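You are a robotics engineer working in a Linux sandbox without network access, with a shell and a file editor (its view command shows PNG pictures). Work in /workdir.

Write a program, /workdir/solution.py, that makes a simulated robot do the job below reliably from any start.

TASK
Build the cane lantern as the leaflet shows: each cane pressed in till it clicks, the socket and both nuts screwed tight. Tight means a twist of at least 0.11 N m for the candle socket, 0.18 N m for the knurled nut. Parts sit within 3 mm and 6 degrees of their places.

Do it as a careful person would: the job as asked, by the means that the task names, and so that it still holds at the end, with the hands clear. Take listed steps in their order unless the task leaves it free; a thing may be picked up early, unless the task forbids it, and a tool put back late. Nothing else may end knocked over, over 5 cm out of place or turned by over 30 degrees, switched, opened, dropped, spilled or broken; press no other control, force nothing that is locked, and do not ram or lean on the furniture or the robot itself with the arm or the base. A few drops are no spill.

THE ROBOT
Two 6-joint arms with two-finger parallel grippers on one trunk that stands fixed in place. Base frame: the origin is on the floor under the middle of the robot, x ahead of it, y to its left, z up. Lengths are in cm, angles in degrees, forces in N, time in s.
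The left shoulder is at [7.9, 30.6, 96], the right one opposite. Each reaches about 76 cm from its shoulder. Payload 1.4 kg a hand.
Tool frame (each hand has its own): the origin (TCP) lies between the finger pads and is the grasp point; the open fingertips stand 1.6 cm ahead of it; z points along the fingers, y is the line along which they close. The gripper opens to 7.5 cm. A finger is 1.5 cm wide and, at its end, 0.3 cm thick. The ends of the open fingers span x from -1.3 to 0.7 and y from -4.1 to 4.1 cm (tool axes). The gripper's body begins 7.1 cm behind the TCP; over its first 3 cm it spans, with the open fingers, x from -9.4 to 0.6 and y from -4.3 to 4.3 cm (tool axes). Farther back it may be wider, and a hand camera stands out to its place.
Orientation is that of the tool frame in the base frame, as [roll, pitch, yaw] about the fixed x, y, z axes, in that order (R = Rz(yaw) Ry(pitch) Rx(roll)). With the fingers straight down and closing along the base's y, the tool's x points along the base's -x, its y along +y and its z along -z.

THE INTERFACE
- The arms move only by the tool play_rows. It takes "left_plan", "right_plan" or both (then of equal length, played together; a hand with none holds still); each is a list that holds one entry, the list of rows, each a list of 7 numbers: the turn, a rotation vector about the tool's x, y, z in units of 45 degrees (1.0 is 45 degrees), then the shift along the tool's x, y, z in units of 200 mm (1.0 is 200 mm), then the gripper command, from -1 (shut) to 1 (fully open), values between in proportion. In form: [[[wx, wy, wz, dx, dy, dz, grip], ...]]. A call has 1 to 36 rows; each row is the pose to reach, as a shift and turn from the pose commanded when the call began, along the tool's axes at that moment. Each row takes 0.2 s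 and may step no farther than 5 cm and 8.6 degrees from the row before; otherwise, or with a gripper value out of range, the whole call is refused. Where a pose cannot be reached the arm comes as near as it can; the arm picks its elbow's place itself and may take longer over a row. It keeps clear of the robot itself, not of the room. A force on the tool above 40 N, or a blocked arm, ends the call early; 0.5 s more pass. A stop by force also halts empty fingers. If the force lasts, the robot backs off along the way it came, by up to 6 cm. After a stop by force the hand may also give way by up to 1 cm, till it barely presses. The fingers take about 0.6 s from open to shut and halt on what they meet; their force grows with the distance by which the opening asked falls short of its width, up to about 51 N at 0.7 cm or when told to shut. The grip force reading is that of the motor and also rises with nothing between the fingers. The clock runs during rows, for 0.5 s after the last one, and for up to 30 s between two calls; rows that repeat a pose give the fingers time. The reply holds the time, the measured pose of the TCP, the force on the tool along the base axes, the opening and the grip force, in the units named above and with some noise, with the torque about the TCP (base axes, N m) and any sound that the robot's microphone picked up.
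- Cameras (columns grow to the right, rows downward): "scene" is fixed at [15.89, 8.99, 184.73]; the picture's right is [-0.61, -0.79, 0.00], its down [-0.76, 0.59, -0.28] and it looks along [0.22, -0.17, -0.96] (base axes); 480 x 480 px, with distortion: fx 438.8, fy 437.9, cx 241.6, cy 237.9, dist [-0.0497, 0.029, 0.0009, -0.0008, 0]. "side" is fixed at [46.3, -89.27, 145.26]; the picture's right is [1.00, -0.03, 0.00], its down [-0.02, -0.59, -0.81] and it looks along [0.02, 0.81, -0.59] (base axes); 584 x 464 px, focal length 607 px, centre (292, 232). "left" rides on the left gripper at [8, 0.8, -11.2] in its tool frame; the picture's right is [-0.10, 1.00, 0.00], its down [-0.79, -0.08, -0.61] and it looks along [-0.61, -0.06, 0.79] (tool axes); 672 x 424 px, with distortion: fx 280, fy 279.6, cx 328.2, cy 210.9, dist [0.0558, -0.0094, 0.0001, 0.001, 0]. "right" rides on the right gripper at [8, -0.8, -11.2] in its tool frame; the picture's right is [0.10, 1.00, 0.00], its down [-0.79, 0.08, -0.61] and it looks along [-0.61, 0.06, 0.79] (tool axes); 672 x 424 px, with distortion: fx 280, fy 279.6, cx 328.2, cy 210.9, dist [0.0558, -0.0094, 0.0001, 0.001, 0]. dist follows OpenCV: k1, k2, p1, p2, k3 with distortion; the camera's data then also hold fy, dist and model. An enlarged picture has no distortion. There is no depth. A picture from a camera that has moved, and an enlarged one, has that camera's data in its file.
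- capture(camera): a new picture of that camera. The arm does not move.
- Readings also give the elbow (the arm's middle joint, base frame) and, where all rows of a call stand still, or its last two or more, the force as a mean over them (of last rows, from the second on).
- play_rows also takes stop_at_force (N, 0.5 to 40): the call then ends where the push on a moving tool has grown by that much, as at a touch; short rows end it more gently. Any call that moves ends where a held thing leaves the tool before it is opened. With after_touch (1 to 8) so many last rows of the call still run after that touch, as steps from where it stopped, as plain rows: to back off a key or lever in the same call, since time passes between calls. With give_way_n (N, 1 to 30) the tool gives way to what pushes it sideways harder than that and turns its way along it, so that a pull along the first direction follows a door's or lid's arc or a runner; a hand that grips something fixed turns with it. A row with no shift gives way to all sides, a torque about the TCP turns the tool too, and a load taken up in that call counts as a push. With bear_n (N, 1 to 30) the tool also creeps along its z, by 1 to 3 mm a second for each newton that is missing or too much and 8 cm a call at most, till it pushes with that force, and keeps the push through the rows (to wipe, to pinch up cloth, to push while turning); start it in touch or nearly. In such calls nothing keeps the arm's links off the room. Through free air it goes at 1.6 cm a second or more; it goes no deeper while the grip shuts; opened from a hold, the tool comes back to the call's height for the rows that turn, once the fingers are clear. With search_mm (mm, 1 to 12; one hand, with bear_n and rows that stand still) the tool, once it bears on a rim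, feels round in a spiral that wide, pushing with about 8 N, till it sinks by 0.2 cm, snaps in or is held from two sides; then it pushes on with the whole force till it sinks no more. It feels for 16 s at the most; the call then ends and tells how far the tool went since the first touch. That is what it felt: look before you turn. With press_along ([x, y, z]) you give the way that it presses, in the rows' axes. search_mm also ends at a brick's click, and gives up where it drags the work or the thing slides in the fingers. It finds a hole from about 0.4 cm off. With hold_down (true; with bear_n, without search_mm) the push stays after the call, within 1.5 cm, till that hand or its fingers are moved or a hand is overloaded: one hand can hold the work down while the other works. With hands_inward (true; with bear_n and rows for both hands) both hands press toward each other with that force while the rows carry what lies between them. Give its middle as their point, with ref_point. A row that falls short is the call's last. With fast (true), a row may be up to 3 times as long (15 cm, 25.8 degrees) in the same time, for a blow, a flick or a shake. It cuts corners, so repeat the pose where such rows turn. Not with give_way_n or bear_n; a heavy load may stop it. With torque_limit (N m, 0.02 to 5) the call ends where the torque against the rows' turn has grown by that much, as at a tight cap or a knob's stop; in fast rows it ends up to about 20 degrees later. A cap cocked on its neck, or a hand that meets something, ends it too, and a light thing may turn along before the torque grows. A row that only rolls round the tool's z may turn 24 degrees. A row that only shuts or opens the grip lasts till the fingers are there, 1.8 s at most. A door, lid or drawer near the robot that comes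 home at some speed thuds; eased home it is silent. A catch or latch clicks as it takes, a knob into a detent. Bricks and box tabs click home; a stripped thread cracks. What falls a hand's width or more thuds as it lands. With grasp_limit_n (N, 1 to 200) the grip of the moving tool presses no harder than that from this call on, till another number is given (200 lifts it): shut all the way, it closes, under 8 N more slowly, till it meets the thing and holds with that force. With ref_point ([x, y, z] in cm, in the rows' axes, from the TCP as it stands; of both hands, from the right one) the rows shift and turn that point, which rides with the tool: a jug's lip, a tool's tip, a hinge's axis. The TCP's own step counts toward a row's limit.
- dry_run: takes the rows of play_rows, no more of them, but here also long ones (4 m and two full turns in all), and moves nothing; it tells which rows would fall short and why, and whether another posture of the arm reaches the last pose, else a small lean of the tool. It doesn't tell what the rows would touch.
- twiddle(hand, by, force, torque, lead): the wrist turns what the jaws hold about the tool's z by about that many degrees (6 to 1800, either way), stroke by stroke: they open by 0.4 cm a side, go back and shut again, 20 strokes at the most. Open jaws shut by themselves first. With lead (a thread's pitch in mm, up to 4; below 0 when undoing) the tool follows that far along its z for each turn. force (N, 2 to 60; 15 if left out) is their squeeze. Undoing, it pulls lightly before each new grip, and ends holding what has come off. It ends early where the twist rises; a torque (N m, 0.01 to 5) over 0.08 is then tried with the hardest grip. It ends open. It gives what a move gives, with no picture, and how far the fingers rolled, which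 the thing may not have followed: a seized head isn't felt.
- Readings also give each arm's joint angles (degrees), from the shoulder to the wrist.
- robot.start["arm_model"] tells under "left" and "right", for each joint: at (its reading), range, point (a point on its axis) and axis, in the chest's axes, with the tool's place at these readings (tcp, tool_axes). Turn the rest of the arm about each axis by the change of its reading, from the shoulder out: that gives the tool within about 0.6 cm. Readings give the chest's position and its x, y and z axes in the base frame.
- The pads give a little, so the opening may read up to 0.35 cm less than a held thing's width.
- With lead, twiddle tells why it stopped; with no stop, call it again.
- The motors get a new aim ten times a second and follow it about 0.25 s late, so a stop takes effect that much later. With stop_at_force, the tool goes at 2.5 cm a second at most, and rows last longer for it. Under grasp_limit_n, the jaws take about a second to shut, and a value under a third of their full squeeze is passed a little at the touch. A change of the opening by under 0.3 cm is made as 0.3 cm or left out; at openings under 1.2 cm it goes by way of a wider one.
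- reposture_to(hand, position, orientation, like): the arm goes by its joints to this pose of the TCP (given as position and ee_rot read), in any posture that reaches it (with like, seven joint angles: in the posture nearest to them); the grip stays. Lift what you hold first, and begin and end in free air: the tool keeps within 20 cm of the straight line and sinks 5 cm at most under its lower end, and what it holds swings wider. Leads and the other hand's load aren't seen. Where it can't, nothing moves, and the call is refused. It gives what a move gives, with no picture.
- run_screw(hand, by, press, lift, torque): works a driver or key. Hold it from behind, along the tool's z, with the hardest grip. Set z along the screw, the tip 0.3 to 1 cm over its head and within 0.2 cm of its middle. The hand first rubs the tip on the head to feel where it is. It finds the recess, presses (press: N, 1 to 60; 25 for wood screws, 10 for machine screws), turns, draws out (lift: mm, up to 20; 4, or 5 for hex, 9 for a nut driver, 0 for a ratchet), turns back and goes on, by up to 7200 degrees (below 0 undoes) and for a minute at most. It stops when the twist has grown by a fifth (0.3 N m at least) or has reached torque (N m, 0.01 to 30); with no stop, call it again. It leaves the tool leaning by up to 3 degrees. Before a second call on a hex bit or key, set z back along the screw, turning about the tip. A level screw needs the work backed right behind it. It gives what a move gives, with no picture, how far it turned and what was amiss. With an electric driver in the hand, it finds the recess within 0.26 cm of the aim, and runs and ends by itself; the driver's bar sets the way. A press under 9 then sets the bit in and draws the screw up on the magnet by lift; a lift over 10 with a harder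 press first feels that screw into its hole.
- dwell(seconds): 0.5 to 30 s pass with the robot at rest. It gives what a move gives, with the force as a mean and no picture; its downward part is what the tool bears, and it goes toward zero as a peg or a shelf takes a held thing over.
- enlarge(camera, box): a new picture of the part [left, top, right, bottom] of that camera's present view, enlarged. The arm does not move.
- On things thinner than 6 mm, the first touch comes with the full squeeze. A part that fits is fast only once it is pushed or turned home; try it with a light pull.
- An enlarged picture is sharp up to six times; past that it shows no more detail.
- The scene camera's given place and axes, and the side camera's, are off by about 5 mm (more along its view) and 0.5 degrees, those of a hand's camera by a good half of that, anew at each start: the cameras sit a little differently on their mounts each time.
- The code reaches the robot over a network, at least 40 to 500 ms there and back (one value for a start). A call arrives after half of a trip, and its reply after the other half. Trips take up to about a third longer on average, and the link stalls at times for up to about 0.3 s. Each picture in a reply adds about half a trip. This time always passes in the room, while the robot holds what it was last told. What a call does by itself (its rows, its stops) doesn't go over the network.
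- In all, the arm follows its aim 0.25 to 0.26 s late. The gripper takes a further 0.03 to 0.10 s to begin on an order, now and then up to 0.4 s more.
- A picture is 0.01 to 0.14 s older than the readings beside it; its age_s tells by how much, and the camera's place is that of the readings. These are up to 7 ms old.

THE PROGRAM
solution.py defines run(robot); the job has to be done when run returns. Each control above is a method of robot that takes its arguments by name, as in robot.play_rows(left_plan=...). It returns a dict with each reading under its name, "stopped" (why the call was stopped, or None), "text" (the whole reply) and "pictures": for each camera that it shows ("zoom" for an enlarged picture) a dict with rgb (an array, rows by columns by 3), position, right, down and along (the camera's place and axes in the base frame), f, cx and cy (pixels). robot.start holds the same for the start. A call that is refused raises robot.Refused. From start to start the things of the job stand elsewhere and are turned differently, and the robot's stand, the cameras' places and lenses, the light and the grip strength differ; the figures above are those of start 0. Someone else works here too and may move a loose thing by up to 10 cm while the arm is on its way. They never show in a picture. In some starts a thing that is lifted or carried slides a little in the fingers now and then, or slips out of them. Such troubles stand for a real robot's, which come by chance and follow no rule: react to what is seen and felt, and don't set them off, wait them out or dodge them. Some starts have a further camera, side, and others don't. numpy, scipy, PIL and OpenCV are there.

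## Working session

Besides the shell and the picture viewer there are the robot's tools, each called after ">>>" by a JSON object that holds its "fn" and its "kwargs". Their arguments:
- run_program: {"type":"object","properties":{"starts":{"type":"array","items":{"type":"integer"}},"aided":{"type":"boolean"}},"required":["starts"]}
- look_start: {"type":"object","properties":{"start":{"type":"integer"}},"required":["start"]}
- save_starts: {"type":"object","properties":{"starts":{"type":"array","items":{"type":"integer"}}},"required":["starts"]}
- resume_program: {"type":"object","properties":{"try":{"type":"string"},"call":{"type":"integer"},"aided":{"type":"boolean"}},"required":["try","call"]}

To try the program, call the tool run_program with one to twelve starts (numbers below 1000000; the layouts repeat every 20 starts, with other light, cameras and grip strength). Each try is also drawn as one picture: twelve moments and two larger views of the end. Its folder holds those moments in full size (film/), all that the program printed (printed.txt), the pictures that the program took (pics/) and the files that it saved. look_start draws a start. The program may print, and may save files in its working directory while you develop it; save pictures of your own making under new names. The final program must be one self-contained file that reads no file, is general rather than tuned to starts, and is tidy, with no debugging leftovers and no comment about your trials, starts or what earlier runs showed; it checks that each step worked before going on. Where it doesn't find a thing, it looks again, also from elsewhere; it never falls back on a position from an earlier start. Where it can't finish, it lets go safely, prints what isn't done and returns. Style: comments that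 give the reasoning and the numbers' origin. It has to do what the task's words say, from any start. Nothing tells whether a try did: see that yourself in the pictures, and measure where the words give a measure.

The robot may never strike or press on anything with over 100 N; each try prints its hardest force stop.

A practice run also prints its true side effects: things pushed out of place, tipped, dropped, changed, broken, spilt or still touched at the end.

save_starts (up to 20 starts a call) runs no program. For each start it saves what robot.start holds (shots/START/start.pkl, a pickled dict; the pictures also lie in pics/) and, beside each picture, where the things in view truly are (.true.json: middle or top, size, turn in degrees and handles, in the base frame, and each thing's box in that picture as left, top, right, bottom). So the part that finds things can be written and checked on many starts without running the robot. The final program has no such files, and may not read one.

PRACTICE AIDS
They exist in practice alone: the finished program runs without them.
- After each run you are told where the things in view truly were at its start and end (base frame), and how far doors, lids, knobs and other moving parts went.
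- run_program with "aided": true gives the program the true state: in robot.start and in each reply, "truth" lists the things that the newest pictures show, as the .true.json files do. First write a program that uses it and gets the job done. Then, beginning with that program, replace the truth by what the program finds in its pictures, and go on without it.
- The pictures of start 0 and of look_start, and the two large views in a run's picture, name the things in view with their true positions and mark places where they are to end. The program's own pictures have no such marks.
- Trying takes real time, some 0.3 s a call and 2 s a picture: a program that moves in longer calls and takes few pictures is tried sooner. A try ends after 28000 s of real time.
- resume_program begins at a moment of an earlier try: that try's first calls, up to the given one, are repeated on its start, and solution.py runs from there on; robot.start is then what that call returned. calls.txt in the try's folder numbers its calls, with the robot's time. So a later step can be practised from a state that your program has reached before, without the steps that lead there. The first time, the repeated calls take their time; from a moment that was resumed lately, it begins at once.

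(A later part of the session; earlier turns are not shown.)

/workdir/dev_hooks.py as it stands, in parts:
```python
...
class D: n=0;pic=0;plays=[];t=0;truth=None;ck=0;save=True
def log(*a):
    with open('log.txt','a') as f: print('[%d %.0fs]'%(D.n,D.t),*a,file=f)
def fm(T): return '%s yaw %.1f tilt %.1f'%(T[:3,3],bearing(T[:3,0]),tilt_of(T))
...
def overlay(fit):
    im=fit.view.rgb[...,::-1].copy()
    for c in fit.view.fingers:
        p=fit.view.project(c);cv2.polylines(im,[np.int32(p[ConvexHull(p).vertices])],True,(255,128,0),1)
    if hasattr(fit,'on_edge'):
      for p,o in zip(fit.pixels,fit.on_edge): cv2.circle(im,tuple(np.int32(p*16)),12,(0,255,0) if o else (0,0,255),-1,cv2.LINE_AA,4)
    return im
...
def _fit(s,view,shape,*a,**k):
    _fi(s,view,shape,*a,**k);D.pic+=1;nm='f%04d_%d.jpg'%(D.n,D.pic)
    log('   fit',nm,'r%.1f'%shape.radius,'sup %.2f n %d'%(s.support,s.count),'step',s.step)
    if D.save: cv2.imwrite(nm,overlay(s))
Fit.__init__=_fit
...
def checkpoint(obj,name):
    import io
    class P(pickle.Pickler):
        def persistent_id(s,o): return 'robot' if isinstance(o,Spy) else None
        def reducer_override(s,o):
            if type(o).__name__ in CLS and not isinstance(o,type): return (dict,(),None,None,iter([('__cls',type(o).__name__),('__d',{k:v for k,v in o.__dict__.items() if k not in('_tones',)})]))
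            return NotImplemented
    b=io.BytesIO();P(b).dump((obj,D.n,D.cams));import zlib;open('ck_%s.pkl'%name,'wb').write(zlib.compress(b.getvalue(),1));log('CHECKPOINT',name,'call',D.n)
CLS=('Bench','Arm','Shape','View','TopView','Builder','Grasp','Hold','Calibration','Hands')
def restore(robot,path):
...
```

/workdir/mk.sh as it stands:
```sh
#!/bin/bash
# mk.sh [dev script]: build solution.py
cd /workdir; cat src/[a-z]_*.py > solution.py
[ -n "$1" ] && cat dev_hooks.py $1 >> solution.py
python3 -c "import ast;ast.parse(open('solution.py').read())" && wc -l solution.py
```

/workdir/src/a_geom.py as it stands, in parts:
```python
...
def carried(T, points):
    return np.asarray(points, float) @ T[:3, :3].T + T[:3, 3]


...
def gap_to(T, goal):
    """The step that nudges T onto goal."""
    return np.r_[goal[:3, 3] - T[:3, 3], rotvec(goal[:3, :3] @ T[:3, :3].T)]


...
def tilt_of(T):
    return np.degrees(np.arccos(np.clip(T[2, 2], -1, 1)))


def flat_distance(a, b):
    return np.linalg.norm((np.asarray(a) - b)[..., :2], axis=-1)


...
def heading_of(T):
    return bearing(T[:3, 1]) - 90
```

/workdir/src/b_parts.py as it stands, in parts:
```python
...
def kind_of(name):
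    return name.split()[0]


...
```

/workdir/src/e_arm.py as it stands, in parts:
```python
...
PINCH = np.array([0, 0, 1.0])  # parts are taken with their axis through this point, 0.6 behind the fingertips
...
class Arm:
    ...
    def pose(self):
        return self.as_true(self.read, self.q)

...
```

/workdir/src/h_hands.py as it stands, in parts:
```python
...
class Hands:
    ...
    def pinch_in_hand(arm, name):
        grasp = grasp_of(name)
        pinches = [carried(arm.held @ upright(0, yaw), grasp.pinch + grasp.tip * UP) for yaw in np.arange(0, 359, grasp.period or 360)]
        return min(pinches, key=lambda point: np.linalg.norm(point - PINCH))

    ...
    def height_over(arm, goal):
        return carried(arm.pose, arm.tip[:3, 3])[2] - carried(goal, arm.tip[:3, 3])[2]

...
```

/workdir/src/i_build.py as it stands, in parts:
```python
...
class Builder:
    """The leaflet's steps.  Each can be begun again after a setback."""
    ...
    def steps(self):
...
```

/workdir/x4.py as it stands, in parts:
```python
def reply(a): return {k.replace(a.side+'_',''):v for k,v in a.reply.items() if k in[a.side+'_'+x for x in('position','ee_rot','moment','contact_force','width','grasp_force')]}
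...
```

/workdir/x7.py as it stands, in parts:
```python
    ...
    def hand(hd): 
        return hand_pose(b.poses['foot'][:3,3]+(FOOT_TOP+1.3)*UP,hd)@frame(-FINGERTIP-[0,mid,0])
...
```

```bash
        for force in (9, 13, 16, 19, 23, 28):
            arm.press(goal, force)
            if arm.reply.get('heard') and 'snap' in arm.reply['heard']:
                break
        arm.steer(goal, learn=False)
        return 'snap' in str(arm.reply.get('heard')) or force < 28

    def turn(self, arm, hand, angle, press=0.0, pace=7.5, torque=None):
        """Turn the hand from this pose by angle about the upright axis between its pads, pressing down on it.
        False if the twist stopped it."""
        axis = frame(carried(hand, PINCH + [0, arm.middle, 0]))
        poses = [axis @ upright(0, a) @ inv(axis) @ hand for a in np.linspace(0, angle, int(np.ceil(abs(angle) / pace)) + 1)]
        rows = [arm.sprung(raised(arm.as_read(T), -0.1), -press * UP, PINCH) for T in poses]
        rows = arm.line(arm.command, rows[0], 4) + rows[1:] + rows[-1:]
        return arm.play(rows, **({'torque_limit': torque} if torque else {}))
E
cat > src/i_build.py <<'E'


# ---------------------------------------------------------------- the job

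LOOSE = ('socket', 'candle', 'glass', 'ring', 'nut 1', 'nut 2')
HALVES = (range(1, 7), range(8, 14))  # the stations on either side of the line through the posts


class Builder:
    """The leaflet's steps.  Each can be begun again after a setback."""

    def __init__(self, robot):
        self.arms = [Arm(robot, side) for side in ('right', 'left')]
        self.bench = Bench(robot, self.arms)
        self.planner, self.hands = Planner(self.bench), Hands(self.bench)
        self.fitted = {}  # the parts on the lantern, with their seats in its frame
        self.racked = {arm.side: list(range(6)) for arm in self.arms}
        self.halves = None

    # Keeping the books

    def loose(self):
        return [name for name in LOOSE if name not in self.fitted]

    def note_fitted(self, name, seat):
        self.fitted[name] = seat
        shape = BARE_FOOT
        for station in HOLES:
            if 'cane %d' % station not in self.fitted:
                shape += FOOT_HOLE.at(STATIONS[station])
        for part, place in self.fitted.items():
            added = SHAPES[kind_of(part)].at(place)
            shape += added.as_screen() if kind_of(part) in ('socket', 'candle', 'glass', 'nut') else added
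        self.bench.shapes['foot'] = shape

    def seat_of(self, name, station=None):
        return FITTINGS[kind_of(name)].seat * UP + (0 if station is None else STATIONS[station])

    def on_lantern(self, seat):
        return levelled(self.bench.poses['foot'], self.bench.table) @ frame(seat)

    # Making room

    def strain(self, places, yaw):
        """How hard the arms would have to stretch for a lantern at each of these places.

        With the fingers nearly upright they reach about 46 cm for screwing and 51 cm for pressing.
        """
        stations = places[:, None] + carried(upright(0, yaw), STATIONS)
        right, left = (flat_distance(stations, arm.shoulder) for arm in self.arms)
        centre = np.min([flat_distance(places, arm.shoulder) for arm in self.arms], 0)
        posts = np.minimum(right, left)[:, list(POSTS)].max(1)
        canes = np.min([np.maximum(right[:, a].max(1), left[:, b].max(1)) for a, b in (HALVES, HALVES[::-1])], 0)
        return sum(((distance - easy).clip(0) / 3.5) ** 2 for distance, easy in ((centre, 45), (posts, 46), (canes, 50)))

    def in_the_way(self, places):
        """For each loose part, whether it stands too near a lantern at each of these places."""
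        return {name: flat_distance(places, self.bench.poses[name][:3, 3]) < PLATE_RADIUS + SHAPES[kind_of(name)].radius + 2
                for name in self.loose()}

    def place_foot(self):
        """Stand the foot where both arms can work on it, clearing as few things away as may be."""
        bench = self.bench
        bench.look_out('foot')
        start = levelled(bench.poses['foot'], bench.table)
        places = self.planner.free_places(PLATE_RADIUS, ['foot'] + self.loose(), 5)
        crowd = sum(self.in_the_way(places).values())
        sites = [(cost, upright(place, yaw)) for yaw in range(0, 180, 15)
                 for cost, place in zip(self.strain(places, yaw) + 1.2 * crowd + 0.8, places) if cost < 8]
        sites.sort(key=lambda site: site[0])
        staying = self.strain(start[None, :3, 3], bearing(start[:3, 0]))[0]
        for cost, site in sites[:60]:
            if cost > staying:
                return
            blockers = [name for name, near in self.in_the_way(site[:3, 3]).items() if near]
            with bench.leaving_out(blockers):
                if not self.plan_foot(site):
                    continue
            for name in blockers:
                self.shift(name, site)
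            bench.look_out('foot')
            plan = self.plan_foot(site)
            if plan:
                self.take('foot', plan)
                return self.hands.set_down(plan.arm, plan.put, site)
        raise Setback('there is no place for the foot')

    def plan_foot(self, site):
        return self.planner.plan('foot', levelled(self.bench.poses['foot'], self.bench.table), site, 45)

    def shift(self, name, site):
        """Move a loose part to a free place within easy reach and clear of the lantern's site."""
        self.bench.look_out(name)
        start = levelled(self.bench.poses[name], self.bench.table)
        for place in self.parking_places(name, start, site):
            plan = self.planner.plan(name, start, place, 60)
            if plan:
                self.take(name, plan)
                return self.hands.set_down(plan.arm, plan.put, place)
        raise Setback('the %s cannot be got at' % name)

    def parking_places(self, name, start, site):
        radius = SHAPES[kind_of(name)].radius
        places = self.planner.free_places(radius, [name], 3)
        places = places[flat_distance(places, site[:3, 3]) > PLATE_RADIUS + radius + 4]
        barrels = np.vstack([self.bench.barrels([name]), [*site[:2, 3], PLATE_RADIUS, 0, 0]])
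        gap = (flat_distance(places[:, None], barrels[:, :3]) - barrels[:, 2]).min(1) - radius
        reach = flat_distance(places, self.bench.nearest_arm(start[:3, 3]).shoulder)
        cost = (np.abs(reach - 40) - 5).clip(0) / 3 + (7 - gap).clip(0) / 2 + flat_distance(places, start[:3, 3]) / 20
        return [frame(place, start[:3, :3]) for place in places[np.argsort(cost)[:40:2]]]

    # Taking a part and fitting it

    def take(self, name, plan):
        bench = self.bench
        self.hands.approach(plan.arm, name, name, plan.take)
        self.hands.close_on(plan.arm, name, bench.poses[name])
        del bench.poses[name]
        self.hands.lift(plan.arm, name, bench.shapes[name], 2.5)

    def fetch(self, name, seat):
        """Take a loose part in a hold that suits its seat, first bringing it nearer if there is none."""
        bench, screwed = self.bench, FITTINGS[kind_of(name)].twist > 0
        for most_lean in (20 if screwed else 30, 45):
            bench.look_out(name)
            plan = self.planner.plan(name, levelled(bench.poses[name], bench.table), self.on_lantern(seat), most_lean, screwed=screwed)
            if plan:
                self.take(name, plan)
                return plan
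            if most_lean < 45:
                self.shift(name, bench.poses['foot'])
        raise Setback('the %s cannot be brought to its place' % name)

    def hover_over(self, name, seat):
        """The height over its seat at which a part clears all that stands under it."""
        radius, lantern = SHAPES[kind_of(name)].radius, self.bench.shapes['foot']
        tops = [b[4] for b in lantern.barrels + lantern.screens if flat_distance(seat, b[:3]) < radius + b[2]]
        return max(FITTINGS[kind_of(name)].mouth, max(tops) - seat[2]) + 1.5

    def fit(self, name, station=None):
        """Put a part in its place.  One that is screwed gets its first turn before it is let go."""
        seat, fitting, hands = self.seat_of(name, station), FITTINGS[kind_of(name)], self.hands
        plan = self.fetch(name, seat)
        arm = plan.arm
        goal = hands.lower_into(arm, 'foot', plan.put, seat, fitting, self.hover_over(name, seat))
        resting = raised(goal, hands.height_over(arm, goal))
        if fitting.twist:
            hold = inv(self.on_lantern(seat)) @ plan.put
            angle = self.planner.stroke(arm, name, self.on_lantern(seat), hold, rise_over(name))[2]
            hands.turn(arm, resting, -angle, press=4, torque=0.15)
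            resting = arm.pose
        arm.steer(resting, learn=False)
        hands.let_go(arm)
        self.note_fitted(name, seat)

    def fit_cane(self, side):
        """Press the nearest cane of an arm's rack into the farthest free hole of its half, so that none of
        them stands in the camera's way."""
        bench, hands, rack = self.bench, self.hands, side + ' rack'
        arm = next(arm for arm in self.arms if arm.side == side)
        free = [k for k in self.halves[side] if 'cane %d' % k not in self.fitted]
        station = max(free, key=lambda k: flat_distance(self.on_lantern(STATIONS[k])[:3, 3], arm.shoulder))
        name, seat, place = 'cane %d' % station, self.seat_of('cane', station), min(self.racked[side])
        start = levelled(bench.poses[rack], bench.table) @ frame(RACK_PLACES[place])
        plan = self.planner.plan(name, start, self.on_lantern(seat), 45, [arm])
        if not plan:
            raise Setback('a cane is out of reach')
        hands.approach(arm, name, rack, plan.take)
        hands.close_on(arm, name, bench.poses[rack] @ frame(RACK_PLACES[place]))
        self.racked[side].remove(place)
        bench.shapes[rack] = rack_with(self.racked[side])
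        hands.lift(arm, name, CANE, RACK_TOP + 1)
        goal = hands.lower_into(arm, 'foot', plan.put, seat, FITTINGS['cane'], self.hover_over(name, seat))
        if not hands.snap_in(arm, goal):
            raise Setback('a cane did not click')
        hands.let_go(arm)
        self.note_fitted(name, seat)

    def share_out_holes(self):
        def stretch(halves):
            return max(flat_distance(carried(self.bench.poses['foot'], STATIONS[half]), arm.shoulder).max()
                       for arm, half in zip(self.arms, halves))
        self.halves = dict(zip(('right', 'left'), min((HALVES, HALVES[::-1]), key=stretch)))

    def tighten(self, name):
        """Screw a part down stroke by stroke.  Pressing on it keeps the foot from turning along."""
        bench, hands, seat = self.bench, self.hands, self.fitted[name]
        grasp, fitting = grasp_of(name), FITTINGS[kind_of(name)]
        options = [(*self.planner.stroke(arm, name, self.on_lantern(seat), self.planner.holds(name, lean)[0], rise_over(name)), arm, lean)
                   for arm in self.arms for lean in LEANS[:6]]
        cost, hand, angle, arm, _ = min(options, key=lambda option: option[0] + lean_cost(option[4]))
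        if hand is None:
            raise Setback('the %s is out of reach' % name)
        hold, height = inv(self.on_lantern(seat)) @ hand @ frame([0, -arm.middle, 0]), fitting.rest
        hands.approach(arm, name, 'foot', raised(hand, height))
        for stroke in range(int(3600 / angle)):
            start = raised(self.on_lantern(seat) @ hold, height)
            arm.grip(0, 30)
            turned = hands.turn(arm, start, -angle, press=5, torque=0.15)
            height = max(0.0, height - 0.125 * angle / 360)
            arm.steer(arm.pose, learn=False)
            arm.grip(grasp.opening)
            if not turned:
                break
            bench.spot(arm, 'foot', 0.8)
            start = raised(self.on_lantern(seat) @ hold, height)
            back = wrapped(heading_of(start) - heading_of(arm.pose))
            axis = frame(self.on_lantern(seat)[:3, 3])
            hands.turn(arm, axis @ upright(0, -back) @ inv(axis) @ start, back)
        else:
            raise Setback('the %s does not get tight' % name)
        arm.move(raised(arm.pose, rise_over(name)), speed=5)

    def prepare(self):
        self.bench.survey(list(self.bench.shapes))
        self.bench.calibrate()

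    def steps(self):
        return [('finding the parts', self.prepare), ('the foot', self.place_foot),
                ('the socket', lambda: self.fit('socket')), ('tightening the socket', lambda: self.tighten('socket')),
                ('the candle', lambda: self.fit('candle')), ('the glass', lambda: self.fit('glass')),
                ('sharing', self.share_out_holes),
                *[('a cane', lambda side=side: self.fit_cane(side)) for side in ('right', 'left') for _ in range(6)],
                ('the ring', lambda: self.fit('ring')),
                ('nut 1', lambda: self.fit('nut 1', 0)), ('tightening nut 1', lambda: self.tighten('nut 1')),
                ('nut 2', lambda: self.fit('nut 2', 7)), ('tightening nut 2', lambda: self.tighten('nut 2'))]
E
python3 - <<'E'
def sub(path,a,b):
    s=open(path).read(); assert a in s,(path,a); open(path,'w').write(s.replace(a,b,1))
p='/workdir/src/g_bench.py'
sub(p,"""SHAPES = {'foot': FOOT, 'ring': RING, 'socket': SOCKET, 'candle': CANDLE, 'glass': GLASS, 'nut 1': NUT, 'nut 2': NUT,
          'left rack': FULL_RACK, 'right rack': FULL_RACK}
""","""SHAPES = {'foot': FOOT, 'ring': RING, 'socket': SOCKET, 'candle': CANDLE, 'glass': GLASS, 'nut': NUT, 'cane': CANE}
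LOOSE = ('socket', 'candle', 'glass', 'ring', 'nut 1', 'nut 2')
""")
sub(p,"""        self.shapes = dict(SHAPES)  # the foot's shape grows and the racks' shrink as the work goes on
""","""        self.shapes = {name: SHAPES[kind_of(name)] for name in LOOSE}
        self.shapes.update({'foot': FOOT, 'left rack': FULL_RACK, 'right rack': FULL_RACK})  # these change with the work
""")
sub(p,"""    # Getting about
""","""    @contextmanager
    def leaving_out(self, names):
        \"\"\"For planning as if these things had been taken away.\"\"\"
        poses, self.poses = self.poses, {name: pose for name, pose in self.poses.items() if name not in names}
        yield
        self.poses = poses

    # Getting about
""")
sub('/workdir/src/a_geom.py',"from functools","from contextlib import contextmanager\nfrom functools")
sub('/workdir/src/i_build.py',"LOOSE = ('socket', 'candle', 'glass', 'ring', 'nut 1', 'nut 2')\n","")
sub('/workdir/src/e_arm.py',"        self.load, self.held, self.weight = None, None, 0.0  # what the hand holds: shape, pose in the tool frame, N\n","        self.name, self.load, self.held = None, None, None  # what the hand holds, its shape, its pose in the tool frame\n        self.weight = 0.0\n")
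sub('/workdir/src/h_hands.py',"""        barrels = self.bench.barrels(near=pose[:3, 3])
""","""        here = name in self.bench.poses and flat_distance(self.bench.poses[name][:3, 3], pose[:3, 3]) < 0.1
        barrels = self.bench.barrels([] if here else [name], near=pose[:3, 3])
""")
E
cat > t23.py <<'E'
from lib import *
L=pickle.load(open('tmp/layouts.pkl','rb'));st=pickle.load(open('shots/0/start.pkl','rb'))
def mk(k):
    B=Builder(FakeRobot(st));b=B.bench;P,top,grid,b.others=L[k];b.poses=dict(P)
    tv=TopView.__new__(TopView);tv.top=top;tv.grid=grid;tv.table=74;tv.eye=np.array([15.9,9,184.7]);tv.likely=np.min([flat_distance(grid,a.shoulder) for a in B.arms],0)<76;b.top_view=tv
    b.look_out=lambda n:None
    out=[]
    def d(p,n): return '%s:%s%d/%.1f'%(n[0]+n[-1],p.arm.side[0],round(180-tilt_of(p.take)),p.cost)
    def take(name,plan): out.append(d(plan,name));plan.arm.name=name;del b.poses[name]
    def set_down(arm,put,place): b.poses[arm.name]=place;out.append('->(%.0f,%.0f,%.0f)'%(*place[:2,3],bearing(place[:,0])))
    B.take=take;B.hands.set_down=set_down
    return B,out
for k in map(int,sys.argv[1:]):
    t=time.time();B,out=mk(k);b=B.bench
    try:
        B.place_foot();out.append('|')
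        for n in('socket','candle','glass'):
            s=B.seat_of(n);B.fetch(n,s);B.note_fitted(n,s)
        B.share_out_holes();out.append('|')
        for arm in B.arms:
            side=arm.side;rack=side+' rack'
            for i in range(6):
                free = [k for k in B.halves[side] if 'cane %d' % k not in B.fitted]
                station = max(free, key=lambda k: flat_distance(B.on_lantern(STATIONS[k])[:3, 3], arm.shoulder))
                name, seat, place = 'cane %d' % station, B.seat_of('cane', station), min(B.racked[side])
                start = levelled(b.poses[rack], b.table) @ frame(RACK_PLACES[place])
                p = B.planner.plan(name, start, B.on_lantern(seat), 45, [arm]);out.append('%d/%.0f'%(round(180-tilt_of(p.take)),p.cost) if p else 'NONE')
                B.racked[side].remove(place);b.shapes[rack] = rack_with(B.racked[side]);B.note_fitted(name,seat)
        out.append('|')
        for n,st_ in(('ring',None),('nut 1',0),('nut 2',7)):
            s=B.seat_of(n,st_);B.fetch(n,s);B.note_fitted(n,s)
    except Setback as e: out.append('FAIL '+str(e))
    print(k,*out,'%.0fs'%(time.time()-t),flush=True)
E
(python3 t23.py 0 1 2 3 4 5 6 7 8 9 > tmp/a.txt 2>&1 &  python3 t23.py 10 11 12 13 14 15 16 17 18 19 > tmp/b.txt 2>&1; wait); cat tmp/a.txt tmp/b.txt
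```

```text
0 ce:r0/0.0 ->(32,6,0) ft:r0/1.2 ->(39,-8,30) | st:r20/3.7 ce:r0/0.1 gs:r0/0.1 | 0/1 10/1 10/1 10/1 10/1 20/2 20/2 20/2 10/1 10/1 10/2 20/2 | rg:l10/1.6 n1:l45/4.3 ->(47,13,0) n1:l20/2.9 n2:l30/1.9 ->(47,13,0) n2:l10/2.2 21s
1 ft:r10/1.5 ->(39,-3,60) | st:r20/3.5 ce:r10/0.3 gs:r45/4.6 ->(49,-17,0) gs:r0/0.0 | 10/1 0/1 0/1 10/1 10/1 20/2 20/2 10/1 20/2 10/2 10/2 20/2 | rg:l0/1.4 n1:l38/3.0 ->(50,23,0) n1:l0/2.0 n2:l45/4.2 ->(47,12,0) n2:l10/2.2 22s
2 ft:l10/0.6 ->(38,-7,15) | st:r20/3.5 ce:r10/0.3 gs:r60/9.0 ->(49,-42,0) gs:r0/0.0 | 0/1 10/1 10/1 10/1 10/1 20/2 20/2 10/1 10/1 0/2 10/1 20/2 | rg:l10/1.6 n1:r0/2.6 n2:l10/2.2 18s
3 rg:l10/0.3 ->(52,9,0) ft:r0/1.0 ->(33,5,0) | st:r0/3.9 ce:r0/0.1 gs:r0/0.3 | 20/2 10/1 10/1 0/2 10/1 10/1 0/2 10/1 10/1 10/1 0/2 10/1 | rg:l10/1.5 n1:l0/2.1 n2:l0/2.5 15s
4 ft:l10/0.4 ->(35,-4,0) | st:r20/3.6 ce:l0/0.2 gs:r20/0.9 | 0/2 10/1 10/1 10/1 0/2 10/1 20/2 10/1 10/1 10/1 0/2 10/1 | rg:l0/1.3 n1:l20/3.1 n2:l30/2.9 ->(43,53,0) n2:l0/2.5 16s
5 gs:r0/0.0 ->(49,-18,0) ft:l20/1.5 ->(38,-7,15) | st:l20/3.4 ce:r20/0.9 gs:r0/0.0 | 0/1 10/1 10/1 10/1 10/1 20/2 20/2 10/1 10/1 0/2 10/1 20/2 | rg:l10/1.6 n1:l20/3.1 n2:r38/3.8 ->(49,-18,0) n2:r0/2.2 17s
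6 ft:r20/2.2 ->(39,13,135) | st:l20/3.5 ce:r20/0.8 gs:r20/0.9 | 20/2 20/2 10/1 10/1 10/1 20/2 0/1 0/1 0/1 10/1 10/1 20/2 | rg:l10/1.9 n1:l30/2.0 ->(47,38,0) n1:l0/2.3 n2:l0/3.5 17s
7 st:l0/0.0 ->(38,17,0) ft:l38/3.2 ->(40,3,90) | st:l20/3.4 ce:r10/0.3 gs:r10/0.2 | 0/2 10/1 10/1 10/1 10/2 20/2 10/1 10/1 10/2 10/1 10/1 20/1 | rg:l0/1.3 n1:l30/1.9 ->(50,26,0) n1:l0/2.1 n2:l10/2.5 15s
8 ft:r0/0.7 ->(40,-9,45) | st:r20/3.6 ce:r0/0.2 gs:r30/1.9 | 0/1 0/1 0/1 10/1 10/1 20/2 20/2 20/2 10/1 10/1 10/1 20/2 | rg:l10/1.7 n1:l20/2.9 n2:r0/2.3 14s
9 ft:r10/0.7 ->(40,-4,75) | st:r20/3.6 ce:r0/0.3 gs:l38/3.6 ->(45,39,0) gs:l10/0.4 | 10/1 10/1 0/1 10/1 10/1 20/2 20/2 10/1 10/1 0/2 10/1 20/2 | rg:l10/1.4 n1:l10/2.3 n2:r30/1.9 ->(49,-18,0) n2:r0/2.1 19s
10 st:r0/0.1 ->(41,-27,0) ft:r0/0.4 ->(34,-6,0) | st:r20/3.4 ce:r38/3.0 ->(50,-28,0) ce:r0/0.3 gs:l38/3.1 ->(50,32,0) gs:l0/0.3 | 0/2 10/1 10/1 10/1 0/2 10/1 0/2 10/1 10/1 0/2 10/1 10/1 | rg:l0/1.4 n1:r0/2.9 n2:l0/2.0 18s
11 n1:l0/0.0 ->(34,9,0) ft:l20/0.9 ->(40,-4,75) | st:r20/3.6 ce:l50/5.2 ->(48,43,0) ce:l10/0.2 gs:r10/0.4 | 10/1 10/1 0/1 10/1 10/1 20/2 20/2 10/1 10/1 0/2 10/1 20/2 | rg:l0/1.8 n1:r10/2.3 n2:l38/3.4 ->(49,18,0) n2:l20/3.1 20s
12 ft:r10/0.9 ->(34,-8,0) | st:r20/3.4 ce:r0/0.3 gs:r0/0.1 | 0/2 10/1 10/1 10/1 10/1 10/2 0/2 10/1 10/1 0/2 0/1 10/1 | rg:l10/1.6 n1:l20/3.1 n2:l0/2.1 14s
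13 | st:r20/3.3 ce:r10/0.9 gs:r20/0.9 | 20/3 10/1 10/1 0/2 10/1 0/1 10/2 10/1 10/1 10/1 10/1 0/2 | rg:l0/1.3 n1:l0/2.2 n2:l10/2.3 17s
14 rg:l10/0.8 ->(44,70,0) ft:r20/1.2 ->(44,3,90) | st:r20/3.5 ce:r10/0.3 gs:r60/8.0 ->(48,-15,0) gs:r10/0.3 | 20/2 10/1 10/1 10/1 20/2 30/3 20/1 20/2 20/2 20/2 20/1 30/4 | rg:l10/1.9 n1:r38/3.1 ->(50,-22,0) n1:r30/4.5 n2:l20/3.0 23s
15 ft:r0/1.1 ->(38,-5,0) | st:r20/3.5 ce:r30/2.0 gs:r38/3.0 ->(49,-18,0) gs:r0/0.1 | 0/2 10/1 10/1 10/1 10/1 20/2 0/2 10/1 10/1 10/1 10/2 20/2 | rg:l10/1.5 n1:l20/3.1 n2:l53/7.8 ->(50,22,0) n2:l0/2.1 18s
16 ft:r10/0.9 ->(44,-9,45) | st:r20/3.5 ce:r10/0.2 gs:r10/0.2 | 10/1 10/1 10/2 20/1 20/1 30/4 20/2 20/2 10/1 10/1 20/2 30/3 | rg:l20/2.1 n1:r38/3.0 ->(50,-24,0) n1:r10/2.4 FAIL the nut 2 cannot be got at 61s
17 ft:r10/0.5 ->(42,3,105) | st:r20/3.5 ce:l53/6.6 ->(47,43,0) ce:l10/0.4 gs:r10/0.4 | 20/2 10/1 10/1 0/2 10/1 20/2 0/2 0/2 10/1 10/1 10/1 20/2 | rg:l0/1.4 n1:r38/3.1 ->(48,-15,0) n1:r20/3.1 n2:l10/5.2 20s
18 ft:l10/0.4 ->(44,-3,90) | st:r20/3.5 ce:r20/0.9 gs:l50/6.1 ->(39,48,0) gs:l10/0.3 | 20/1 20/2 20/3 20/2 20/1 30/4 20/2 10/1 10/1 20/1 20/2 30/3 | rg:l10/1.7 n1:l53/9.7 ->(50,27,0) n1:l10/2.3 n2:l20/0.9 ->(50,27,0) n2:l30/4.6 24s
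19 ft:l0/0.2 ->(28,-4,0) | st:r20/3.3 ce:r0/0.9 gs:l0/0.4 | 0/2 10/1 10/1 10/1 0/2 0/1 0/2 10/1 10/1 0/2 10/1 0/1 | rg:l10/1.4 n1:l10/2.4 n2:l30/1.9 ->(50,33,0) n2:l0/2.1 15s
```

```bash
cd /workdir; python3 - <<'E'
def sub(path,a,b):
    s=open(path).read(); assert a in s,(path,a); open(path,'w').write(s.replace(a,b,1))
p='dev_hooks.py'
sub(p,"if k not in('_tones',)}","if k not in('_tones','warm','green','light')}")
sub(p,"'Calibration','Hands')","'Calibration','Hands','Planner')")
sub(p,"    if D.save: cv2.imwrite(nm,overlay(s))","    if D.save: cv2.imwrite(nm,overlay(s),[cv2.IMWRITE_JPEG_QUALITY,80])")
open(p,'a').write('''
def _wrap(cls,name,before=None,after=None):
    f=getattr(cls,name);static=isinstance(cls.__dict__[name],staticmethod)
    def g(*a,**k):
        if before: log(name+'>',*before(*a,**k))
        r=f(*a,**k)
        if after: log('  '+name,*after(r,*a,**k))
        return r
    setattr(cls,name,staticmethod(g) if static else g)
TN={'foot':'lantern foot','ring':'lantern ring','socket':'candle socket','candle':'short candle','glass':'lantern glass','cane':'lantern cane'}
def tnear(name,p):
    c=[t for t in D.truth or [] if t['name']==TN.get(kind_of(name),name)]
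    if not c: return ''
    t=min(c,key=lambda t:flat_distance(t['centre'],p));return 'TRUE %s z%s yaw %s tilt %s'%(t['centre'][:2],t['foot_top_z'],t['yaw'],t['tilt'])
def _miss(arm,goal): return gap_to(goal@arm.tip,arm.pose@arm.tip)
_wrap(Arm,'steer',after=lambda r,s,goal,**k:('z %.2f'%(goal@s.tip)[2,3],'miss',_miss(s,goal)))
_wrap(Arm,'press',after=lambda r,s,goal,F:(F,'z %.2f'%(goal@s.tip)[2,3],'miss',_miss(s,goal),'F',s.force))
_wrap(Arm,'grip',after=lambda r,s,*a:(a,'width',s.width))
_wrap(Bench,'spot',after=lambda r,s,arm,name,*a:(name,fm(s.poses[name]),tnear(name,s.poses[name][:3,3])))
_wrap(Hands,'look_in_hand',after=lambda r,s,arm,*a:(arm.name,'sup %.2f'%r,fm(arm.pose@arm.held),'pinch',s.pinch_in_hand(arm,arm.name),'mid %.2f'%arm.middle,tnear(arm.name,arm.pose[:3,3])))
_wrap(Hands,'approach',before=lambda s,arm,name,marker,hand:(arm.side,name,hand[:3,3],'heading %.0f lean %.0f'%(heading_of(hand),180-tilt_of(hand))))
_wrap(Hands,'lower_into',before=lambda s,arm,marker,hand,*a:(arm.side,arm.name,hand[:3,3],'heading %.0f lean %.0f'%(heading_of(hand),180-tilt_of(hand))),after=lambda r,s,arm,*a:('height %.2f'%s.height_over(arm,r),))
_wrap(Hands,'turn',after=lambda r,s,arm,hand,angle,**k:(r,'%.0f'%angle,k,'heading %.0f'%heading_of(arm.pose),'off',carried(arm.pose,PINCH)-carried(hand,PINCH),'M',arm.reply[arm.side+'_moment']))
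def drive(robot,B,first=0,last=99):
    for i,(what,step) in enumerate(B.steps()):
        if first<=i<=last:
            log('=== STEP',i,what);D.save=i>0;step();checkpoint(B,'%02d'%i)
def resume(robot,run,step):
    B=restore(robot,glob.glob('/workdir/runs/%s_*/ck_%02d.pkl'%(run,step))[0]);return B
import glob
''')
E
cat > x11.py <<'E'
@dev_run
def run(robot):
    drive(robot,Builder(robot))
E
./mk.sh x11.py
```

```text
1685 solution.py
```

>>> {"fn": "run_program", "kwargs": {"starts": [0,13,4], "aided": true}}

```text
start 0: the program ran to its end; ended at 353 s after 211 calls; force stops 0; side effects: lantern socket is still touched; picture: runs/022_start0/film.png
truly, at the start (base frame, cm): lantern foot middle [51.2, -14.7, 79.0], turned 93.0 degrees; short candle middle [34.9, -6.6, 75.9], turned 107.0 degrees; lantern glass middle [35.3, -20.3, 77.8], turned 59.0 degrees; lantern ring middle [50.6, 6.3, 74.7], turned -74.0 degrees; candle socket middle [61.5, -27.8, 75.5], turned -55.0 degrees; lantern cane middle [39.5, 23.0, 78.7], turned -90.0 degrees; lantern cane middle [43.3, 23.0, 78.7], turned -90.0 degrees; lantern cane middle [47.1, 23.0, 78.7], turned -90.0 degrees; lantern cane middle [50.9, 23.0, 78.7], turned -90.0 degrees; lantern cane middle [54.7, 23.0, 78.7], turned -90.0 degrees; lantern cane middle [58.5, 23.0, 78.7], turned -90.0 degrees; lantern cane middle [39.5, -39.0, 78.7], turned -90.0 degrees; lantern cane middle [43.3, -39.0, 78.7], turned -90.0 degrees; lantern cane middle [47.1, -39.0, 78.7], turned -90.0 degrees; lantern cane middle [50.9, -39.0, 78.7], turned -90.0 degrees; lantern cane middle [54.7, -39.0, 78.7], turned -90.0 degrees
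truly, at the end (base frame, cm): lantern foot middle [38.8, 4.1, 79.0], turned 107.0 degrees; short candle middle [34.9, -6.6, 75.9], turned 107.0 degrees; lantern glass middle [35.3, -20.3, 77.8], turned 59.0 degrees; lantern ring middle [58.2, 9.7, 74.7], turned -74.0 degrees; candle socket middle [38.6, 3.2, 79.2], turned 44.0 degrees; lantern cane middle [39.5, 23.0, 78.7], turned -90.0 degrees; lantern cane middle [43.3, 23.0, 78.7], turned -90.0 degrees; lantern cane middle [47.1, 23.0, 78.7], turned -90.0 degrees; lantern cane middle [50.9, 23.0, 78.7], turned -90.0 degrees; lantern cane middle [54.7, 23.0, 78.7], turned -90.0 degrees; lantern cane middle [58.5, 23.0, 78.7], turned -90.0 degrees; lantern cane middle [39.5, -39.0, 78.7], turned -90.0 degrees; lantern cane middle [43.3, -39.0, 78.7], turned -90.0 degrees; lantern cane middle [47.1, -39.0, 78.7], turned -90.0 degrees; lantern cane middle [50.9, -39.0, 78.7], turned -90.0 degrees; lantern cane middle [54.7, -39.0, 78.7], turned -90.0 degrees
kpoint(B,'%02d'%i)
                                      ~~~~^^
  File "solution.py", line 1569, in <lambda>
    ('the socket', lambda: self.fit('socket')), ('tightening the socket', lambda: self.tighten('socket')),
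                           ~~~~~~~~^^^^^^^^^^
  File "solution.py", line 1494, in fit
    goal = hands.lower_into(arm, 'foot', plan.put, seat, fitting, self.hover_over(name, seat))
  File "solution.py", line 1658, in g
    r=f(*a,**k)
  File "solution.py", line 1332, in lower_into
    raise Setback('the %s would not go in' % arm.name)
<run_path>.Setback: the socket would not go in

start 13: the program ran to its end; ended at 97 s after 47 calls; force stops 0; side effects: none; picture: runs/022_start13/film.png
truly, at the start (base frame, cm): lantern foot middle [35.6, 12.0, 79.0], turned 0.0 degrees; short candle middle [52.3, -19.0, 75.9], turned 100.0 degrees; lantern glass middle [56.4, -27.8, 77.8], turned 36.0 degrees; lantern ring middle [34.3, 29.8, 74.7], turned -88.0 degrees; candle socket middle [30.6, -9.1, 75.5], turned 91.0 degrees; lantern cane middle [29.5, 43.0, 78.7], turned -90.0 degrees; lantern cane middle [33.3, 43.0, 78.7], turned -90.0 degrees; lantern cane middle [37.1, 43.0, 78.7], turned -90.0 degrees; lantern cane middle [40.9, 43.0, 78.7], turned -90.0 degrees; lantern cane middle [44.7, 43.0, 78.7], turned -90.0 degrees; lantern cane middle [48.5, 43.0, 78.7], turned -90.0 degrees; lantern cane middle [29.5, -19.0, 78.7], turned -90.0 degrees; lantern cane middle [33.3, -19.0, 78.7], turned -90.0 degrees; lantern cane middle [37.1, -19.0, 78.7], turned -90.0 degrees; lantern cane middle [40.9, -19.0, 78.7], turned -90.0 degrees; lantern cane middle [44.7, -19.0, 78.7], turned -90.0 degrees
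truly, at the end (base frame, cm): lantern foot middle [35.6, 12.0, 79.0], turned 0.0 degrees; short candle middle [52.3, -19.0, 75.9], turned 100.0 degrees; lantern glass middle [56.4, -27.8, 77.8], turned 36.0 degrees; lantern ring middle [34.3, 29.8, 74.7], turned -88.0 degrees; candle socket middle [30.6, -9.1, 75.5], turned 91.0 degrees; lantern cane middle [29.5, 43.0, 78.7], turned -90.0 degrees; lantern cane middle [33.3, 43.0, 78.7], turned -90.0 degrees; lantern cane middle [37.1, 43.0, 78.7], turned -90.0 degrees; lantern cane middle [40.9, 43.0, 78.7], turned -90.0 degrees; lantern cane middle [44.7, 43.0, 78.7], turned -90.0 degrees; lantern cane middle [48.5, 43.0, 78.7], turned -90.0 degrees; lantern cane middle [29.5, -19.0, 78.7], turned -90.0 degrees; lantern cane middle [33.3, -19.0, 78.7], turned -90.0 degrees; lantern cane middle [37.1, -19.0, 78.7], turned -90.0 degrees; lantern cane middle [40.9, -19.0, 78.7], turned -90.0 degrees; lantern cane middle [44.7, -19.0, 78.7], turned -90.0 degrees
~~~~~~~~~~~~~^^
  File "solution.py", line 1064, in calibrate
    self.travel(arm, pose)
    ~~~~~~~~~~~^^^^^^^^^^^
  File "solution.py", line 1000, in travel
    arm.move(*up, down[0], speed=12 if arm.load else 18, opening=opening)
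    ~~~~~~~~^^^^^^^^^^^^^^^^^^^^^^^^^^^^^^^^^^^^^^^^^^^^^^^^^^^^^^^^^^^^^
  File "solution.py", line 658, in move
    self.run_rows(rows[1:] + rows[-1:] * (2 + int(speed / 6)))
    ~~~~~~~~~~~~~^^^^^^^^^^^^^^^^^^^^^^^^^^^^^^^^^^^^^^^^^^^^^
  File "solution.py", line 646, in run_rows
    raise Setback('a move was cut short')
<run_path>.Setback: a move was cut short

start 4: the program ran to its end; ended at 494 s after 241 calls; force stops 0; side effects: none; picture: runs/022_start4/film.png
truly, at the start (base frame, cm): lantern foot middle [50.5, 5.4, 79.0], turned 34.0 degrees; short candle middle [34.5, 9.2, 75.9], turned 40.0 degrees; lantern glass middle [60.1, -29.7, 77.8], turned -117.0 degrees; lantern ring middle [38.1, 28.1, 74.7], turned -70.0 degrees; candle socket middle [36.6, -29.2, 75.5], turned -47.0 degrees; lantern cane middle [34.5, 43.0, 78.7], turned -90.0 degrees; lantern cane middle [38.3, 43.0, 78.7], turned -90.0 degrees; lantern cane middle [42.1, 43.0, 78.7], turned -90.0 degrees; lantern cane middle [45.9, 43.0, 78.7], turned -90.0 degrees; lantern cane middle [49.7, 43.0, 78.7], turned -90.0 degrees; lantern cane middle [53.5, 43.0, 78.7], turned -90.0 degrees; lantern cane middle [34.5, -19.0, 78.7], turned -90.0 degrees; lantern cane middle [38.3, -19.0, 78.7], turned -90.0 degrees; lantern cane middle [42.1, -19.0, 78.7], turned -90.0 degrees; lantern cane middle [45.9, -19.0, 78.7], turned -90.0 degrees; lantern cane middle [49.7, -19.0, 78.7], turned -90.0 degrees
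truly, at the end (base frame, cm): lantern foot middle [36.4, 0.5, 79.0], turned 84.0 degrees; short candle middle [34.5, 9.2, 75.9], turned 40.0 degrees; lantern glass middle [60.1, -29.7, 77.8], turned -117.0 degrees; lantern ring middle [38.1, 28.1, 74.7], turned -70.0 degrees; candle socket middle [36.4, 0.5, 77.3], turned 150.0 degrees; lantern cane middle [34.5, 43.0, 78.7], turned -90.0 degrees; lantern cane middle [38.3, 43.0, 78.7], turned -90.0 degrees; lantern cane middle [42.1, 43.0, 78.7], turned -90.0 degrees; lantern cane middle [45.9, 43.0, 78.7], turned -90.0 degrees; lantern cane middle [49.7, 43.0, 78.7], turned -90.0 degrees; lantern cane middle [53.5, 43.0, 78.7], turned -90.0 degrees; lantern cane middle [34.5, -19.0, 78.7], turned -90.0 degrees; lantern cane middle [38.3, -19.0, 78.7], turned -90.0 degrees; lantern cane middle [42.1, -19.0, 78.7], turned -90.0 degrees; lantern cane middle [45.9, -19.0, 78.7], turned -90.0 degrees; lantern cane middle [49.7, -19.0, 78.7], turned -90.0 degrees
                                                        ~~~~~~~~~~~~^^^^^^^^^^
  File "solution.py", line 1554, in tighten
    bench.spot(arm, 'foot', 0.8)
    ~~~~~~~~~~^^^^^^^^^^^^^^^^^^
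  File "solution.py", line 1658, in g
    r=f(*a,**k)
  File "solution.py", line 1020, in spot
    self.poses[name] = self.best_fit(arm, name, view, guess, ON_TABLE, reach, 0.55).pose
                       ~~~~~~~~~~~~~^^^^^^^^^^^^^^^^^^^^^^^^^^^^^^^^^^^^^^^^^^^^^^^
  File "solution.py", line 1032, in best_fit
    raise Lost('the %s is not where it was' % name)
<run_path>.Lost: the foot is not where it was
```

```bash
cd /workdir; tail -4 runs/022_start13/calls.txt | cut -c1-300; grep -n -B3 Traceback runs/022_start13/log.txt | cut -c1-400; sed -n '/STEP 2/,/Traceback/p' runs/022_start0/log.txt | cut -c1-190 | head -70
```

```text
44 90.0 s enlarge
45 93.2 s play_rows
46 93.5 s enlarge
47 97.2 s play_rows
36-[46 93s]    fit f0046_35.jpg r7.8 sup 0.96 n 389 step [-0.03  0.27 -0.06 -0.14 -0.23 -0.15]
37-[46 93s]    fit f0046_36.jpg r7.8 sup 0.96 n 389 step [ 0. -0. -0. -0. -0.  0.]
38-[47 97s]    play_rows {'left hand out of reach, approached as far as the arm can': "row 12 (row 12: the arm would meet the robot's body; short by 0.7 cm and 7.0 degrees)"}
39:[47 97s] Traceback (most recent call last):
[116 223s] === STEP 2 the socket
[118 229s]    fit f0118_64.jpg r2.4 sup 0.96 n 89 step [-0.09 -1.36 -0.26 -0.05  0.05  0.  ]
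[118 229s]   spot socket [ 62.11 -29.13  73.62] yaw 0.0 tilt 0.1 TRUE [61.5, -27.8] z[74.0, 77.0] yaw -55.0 tilt 0
[118 229s] approach> right socket [ 61.77 -29.13  76.89] heading 0 lean 20
[121 237s]    fit f0121_65.jpg r2.4 sup 1.00 n 83 step [-0.09  0.32 -0.46 -0.15 -0.03 -0.  ]
[121 237s]   spot socket [ 62.02 -28.81  73.42] yaw -0.0 tilt 0.2 TRUE [61.5, -27.8] z[74.0, 77.0] yaw -55.0 tilt 0
[123 240s]   steer z 77.75 miss [ 0.12 -0.09  0.43  0.07 -0.58  0.03]
[124 242s]   steer z 76.75 miss [-0.11  0.   -0.18  0.02  0.02  0.13]
[125 243s]   steer z 76.15 miss [-0.11  0.02 -0.01  0.01  0.12  0.13]
[126 244s]   steer z 75.75 miss [-0.02 -0.    0.03  0.02  0.03  0.13]
[127 246s]   grip (0, 30) width 2.85
[129 248s]    fit f0129_66.jpg r2.4 sup 0.97 n 59 step [-0.01 -0.15 -0.09  0.16 -0.23 -0.13]
[129 248s]   look_in_hand socket sup 0.97 [ 61.63 -28.9   75.18] yaw -0.0 tilt 0.9 pinch [ 0.34 -0.16  1.86] mid 0.00 TRUE [61.1, -28.0] z[75.5, 78.7] yaw -54.0 tilt 1
[129 248s] lower_into> right socket [40.17  3.6  78.69] heading -262 lean 20
[131 254s]    fit f0131_67.jpg r7.8 sup 0.98 n 402 step [ 0.06  0.18  0.08 -0.07 -0.05  0.78]
[131 254s]   spot foot [39.93  3.96 73.96] yaw 106.0 tilt 0.1 TRUE [38.8, 4.1] z[74.0, 84.0] yaw 107.0 tilt 0
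[134 259s]    fit f0134_68.jpg r2.4 sup 0.84 n 61 step [-0.03 -0.04  0.14 -0.22  1.01  0.16]
[134 259s]   look_in_hand socket sup 0.84 [39.84  3.61 78.45] yaw 98.0 tilt 1.0 pinch [ 0.33 -0.19  1.99] mid -0.08 TRUE [38.7, 3.6] z[78.6, 81.7] yaw 44.0 tilt 1
[134 259s]    fit f0134_69.jpg r7.8 sup 0.91 n 413 step [ 0.04  0.02  0.04  0.03 -0.09 -0.08]
[134 259s]   spot foot [39.9   3.99 73.92] yaw 105.9 tilt 0.1 TRUE [38.8, 4.1] z[74.0, 84.0] yaw 107.0 tilt 0
[135 261s]   steer z 77.87 miss [-0.24 -0.22 -0.39 -0.39  0.34  0.15]
[136 262s]   steer z 77.57 miss [-0.03 -0.05 -0.08 -0.   -0.04  0.08]
[137 262s]    fit f0137_70.jpg r2.4 sup 0.73 n 62 step [-0.03 -0.02  0.01 -0.16  1.13  0.13]
[137 262s]   look_in_hand socket sup 0.73 [39.84  3.57 77.4 ] yaw 97.8 tilt 1.3 pinch [ 0.32 -0.21  1.99] mid -0.08 TRUE [38.6, 3.7] z[77.6, 80.6] yaw 44.0 tilt 1
[137 262s]    fit f0137_71.jpg r7.8 sup 0.94 n 424 step [-0.15 -0.07  0.02  0.08 -0.12 -0.15]
[137 262s]   spot foot [40.01  3.87 73.91] yaw 105.7 tilt 0.1 TRUE [38.8, 4.1] z[74.0, 84.0] yaw 107.0 tilt 0
[138 263s]   steer z 77.11 miss [-0.07  0.06 -0.19 -0.22 -0.12 -0.01]
[139 264s]   steer z 77.11 miss [-0.03  0.03 -0.18 -0.23 -0.12 -0.11]
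[140 266s]   steer z 76.77 miss [ 0.06 -0.06  0.16  0.04  0.03 -0.27]
[141 267s]   steer z 76.43 miss [ 0.22  0.06  0.44  0.3  -0.2  -0.18]
[142 268s]   press 3 z 76.76 miss [-0.05 -0.09 -0.2  -0.07  0.1  -0.13] F [0.94 0.79 0.96]
[143 270s]   press 5 z 76.46 miss [-0.08 -0.1   0.05  0.    0.2  -0.1 ] F [0.25 0.09 4.23]
[144 272s]   steer z 76.51 miss [-0.05 -0.05  0.08  0.12  0.14 -0.13]
[146 273s]    fit f0146_72.jpg r2.4 sup 0.79 n 62 step [-0.02  0.01  0.04 -0.13  0.06  0.1 ]
[146 273s]   look_in_hand socket sup 0.79 [39.72  3.25 77.44] yaw 97.6 tilt 1.0 pinch [ 0.3  -0.2   2.03] mid -0.08 TRUE [38.6, 3.2] z[77.6, 80.7] yaw 43.0 tilt 0
[146 273s]    fit f0146_73.jpg r7.8 sup 0.96 n 423 step [ 0.18  0.08  0.04  0.06 -0.14  0.25]
[146 273s]   spot foot [39.88  4.02 73.92] yaw 106.0 tilt 0.1 TRUE [38.8, 4.1] z[74.0, 84.0] yaw 107.0 tilt 0
[147 275s]   steer z 77.87 miss [-0.01 -0.14 -0.35 -0.27  0.24  0.07]
[148 276s]   steer z 77.57 miss [ 0.12 -0.05 -0.06  0.   -0.08  0.12]
[149 276s]    fit f0149_74.jpg r2.4 sup 0.85 n 62 step [-0.   -0.01 -0.   -0.11  0.38  0.09]
[149 276s]   look_in_hand socket sup 0.85 [39.98  3.62 77.41] yaw 97.7 tilt 0.5 pinch [ 0.3  -0.2   2.02] mid -0.08 TRUE [38.9, 3.5] z[77.6, 80.7] yaw 44.0 tilt 1
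[149 276s]    fit f0149_75.jpg r7.8 sup 0.95 n 421 step [ 0.04  0.02  0.03  0.07 -0.13  0.03]
[149 276s]   spot foot [39.85  4.05 73.91] yaw 106.0 tilt 0.1 TRUE [38.8, 4.1] z[74.0, 84.0] yaw 107.0 tilt 0
[150 278s]   steer z 77.11 miss [ 0.03  0.04  0.12 -0.07 -0.01  0.2 ]
[151 279s]   steer z 76.77 miss [ 0.02 -0.03  0.14  0.03 -0.09  0.15]
[152 280s]   steer z 76.43 miss [ 0.05  0.03  0.14  0.05 -0.08  0.16]
[153 281s]   steer z 76.09 miss [ 0.04  0.04  0.46  0.06 -0.17  0.12]
[154 283s]   press 3 z 76.44 miss [-0.03  0.07  0.08  0.06 -0.17 -0.18] F [ 0.61 -0.01  3.37]
[155 284s]   press 5 z 76.42 miss [-0.03  0.03  0.07  0.07 -0.25 -0.22] F [1.94 1.81 5.38]
[156 286s]   steer z 76.49 miss [ 0.05  0.05  0.07  0.29 -0.31 -0.26]
[158 288s]    fit f0158_76.jpg r2.4 sup 0.62 n 61 step [-0.02  0.02  0.05 -0.18 -0.32  0.14]
[158 288s]   look_in_hand socket sup 0.62 [39.56  3.5  77.57] yaw 97.3 tilt 0.8 pinch [ 0.28 -0.18  2.07] mid -0.08 TRUE [38.4, 3.4] z[77.7, 80.8] yaw 43.0 tilt 1
[158 288s]    fit f0158_77.jpg r7.8 sup 0.94 n 430 step [-0.05 -0.05  0.06  0.08 -0.13 -0.09]
[158 288s]   spot foot [39.91  4.01 73.94] yaw 105.9 tilt 0.2 TRUE [38.8, 4.1] z[74.0, 84.0] yaw 107.0 tilt 0
[159 290s]   steer z 77.89 miss [-0.09 -0.19 -0.43  0.04  0.19 -0.  ]
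[160 291s]   steer z 77.59 miss [-0.16 -0.09 -0.07  0.03  0.19  0.1 ]
[161 291s]    fit f0161_78.jpg r2.4 sup 0.79 n 62 step [ 0.06 -0.05 -0.12  0.06  1.08 -0.03]
[161 291s]   look_in_hand socket sup 0.79 [39.81  3.43 77.51] yaw 97.6 tilt 1.1 pinch [ 0.35 -0.23  1.94] mid -0.08 TRUE [38.6, 3.4] z[77.6, 80.7] yaw 44.0 tilt 1
[161 291s]    fit f0161_79.jpg r7.8 sup 0.96 n 422 step [-0.01 -0.01  0.04  0.08 -0.13  0.03]
[161 291s]   spot foot [39.92  4.   73.92] yaw 105.9 tilt 0.2 TRUE [38.8, 4.1] z[74.0, 84.0] yaw 107.0 tilt 0
[162 292s]   steer z 77.12 miss [ 0.11  0.12  0.32 -0.16 -0.29  0.11]
[163 293s]   steer z 77.12 miss [ 0.04  0.05  0.13 -0.26 -0.31  0.11]
[164 294s]   steer z 76.78 miss [-0.02 -0.02 -0.05 -0.23 -0.02  0.03]
[165 295s]   steer z 76.44 miss [-0.01  0.01  0.16 -0.13  0.    0.03]
[166 296s]   steer z 76.10 miss [-0.03  0.02  0.49 -0.13  0.01  0.03]
[167 298s]   press 3 z 76.49 miss [-0.08  0.05  0.09  0.09 -0.04  0.09] F [2.47 1.93 3.46]
[168 300s]   press 5 z 76.47 miss [-0.06  0.    0.06  0.08 -0.04 -0.11] F [0.26 0.26 5.78]
[169 302s]   steer z 76.53 miss [ 0.02 -0.    0.07  0.18 -0.02 -0.2 ]
[171 304s]    fit f0171_80.jpg r2.4 sup 0.65 n 62 step [-0.04  0.03  0.06 -0.1  -0.23  0.08]
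[171 304s]   look_in_hand socket sup 0.65 [39.59  3.32 77.45] yaw 97.4 tilt 1.0 pinch [ 0.32 -0.2   2.  ] mid -0.08 TRUE [38.4, 3.3] z[77.5, 80.7] yaw 44.0 tilt 2
```

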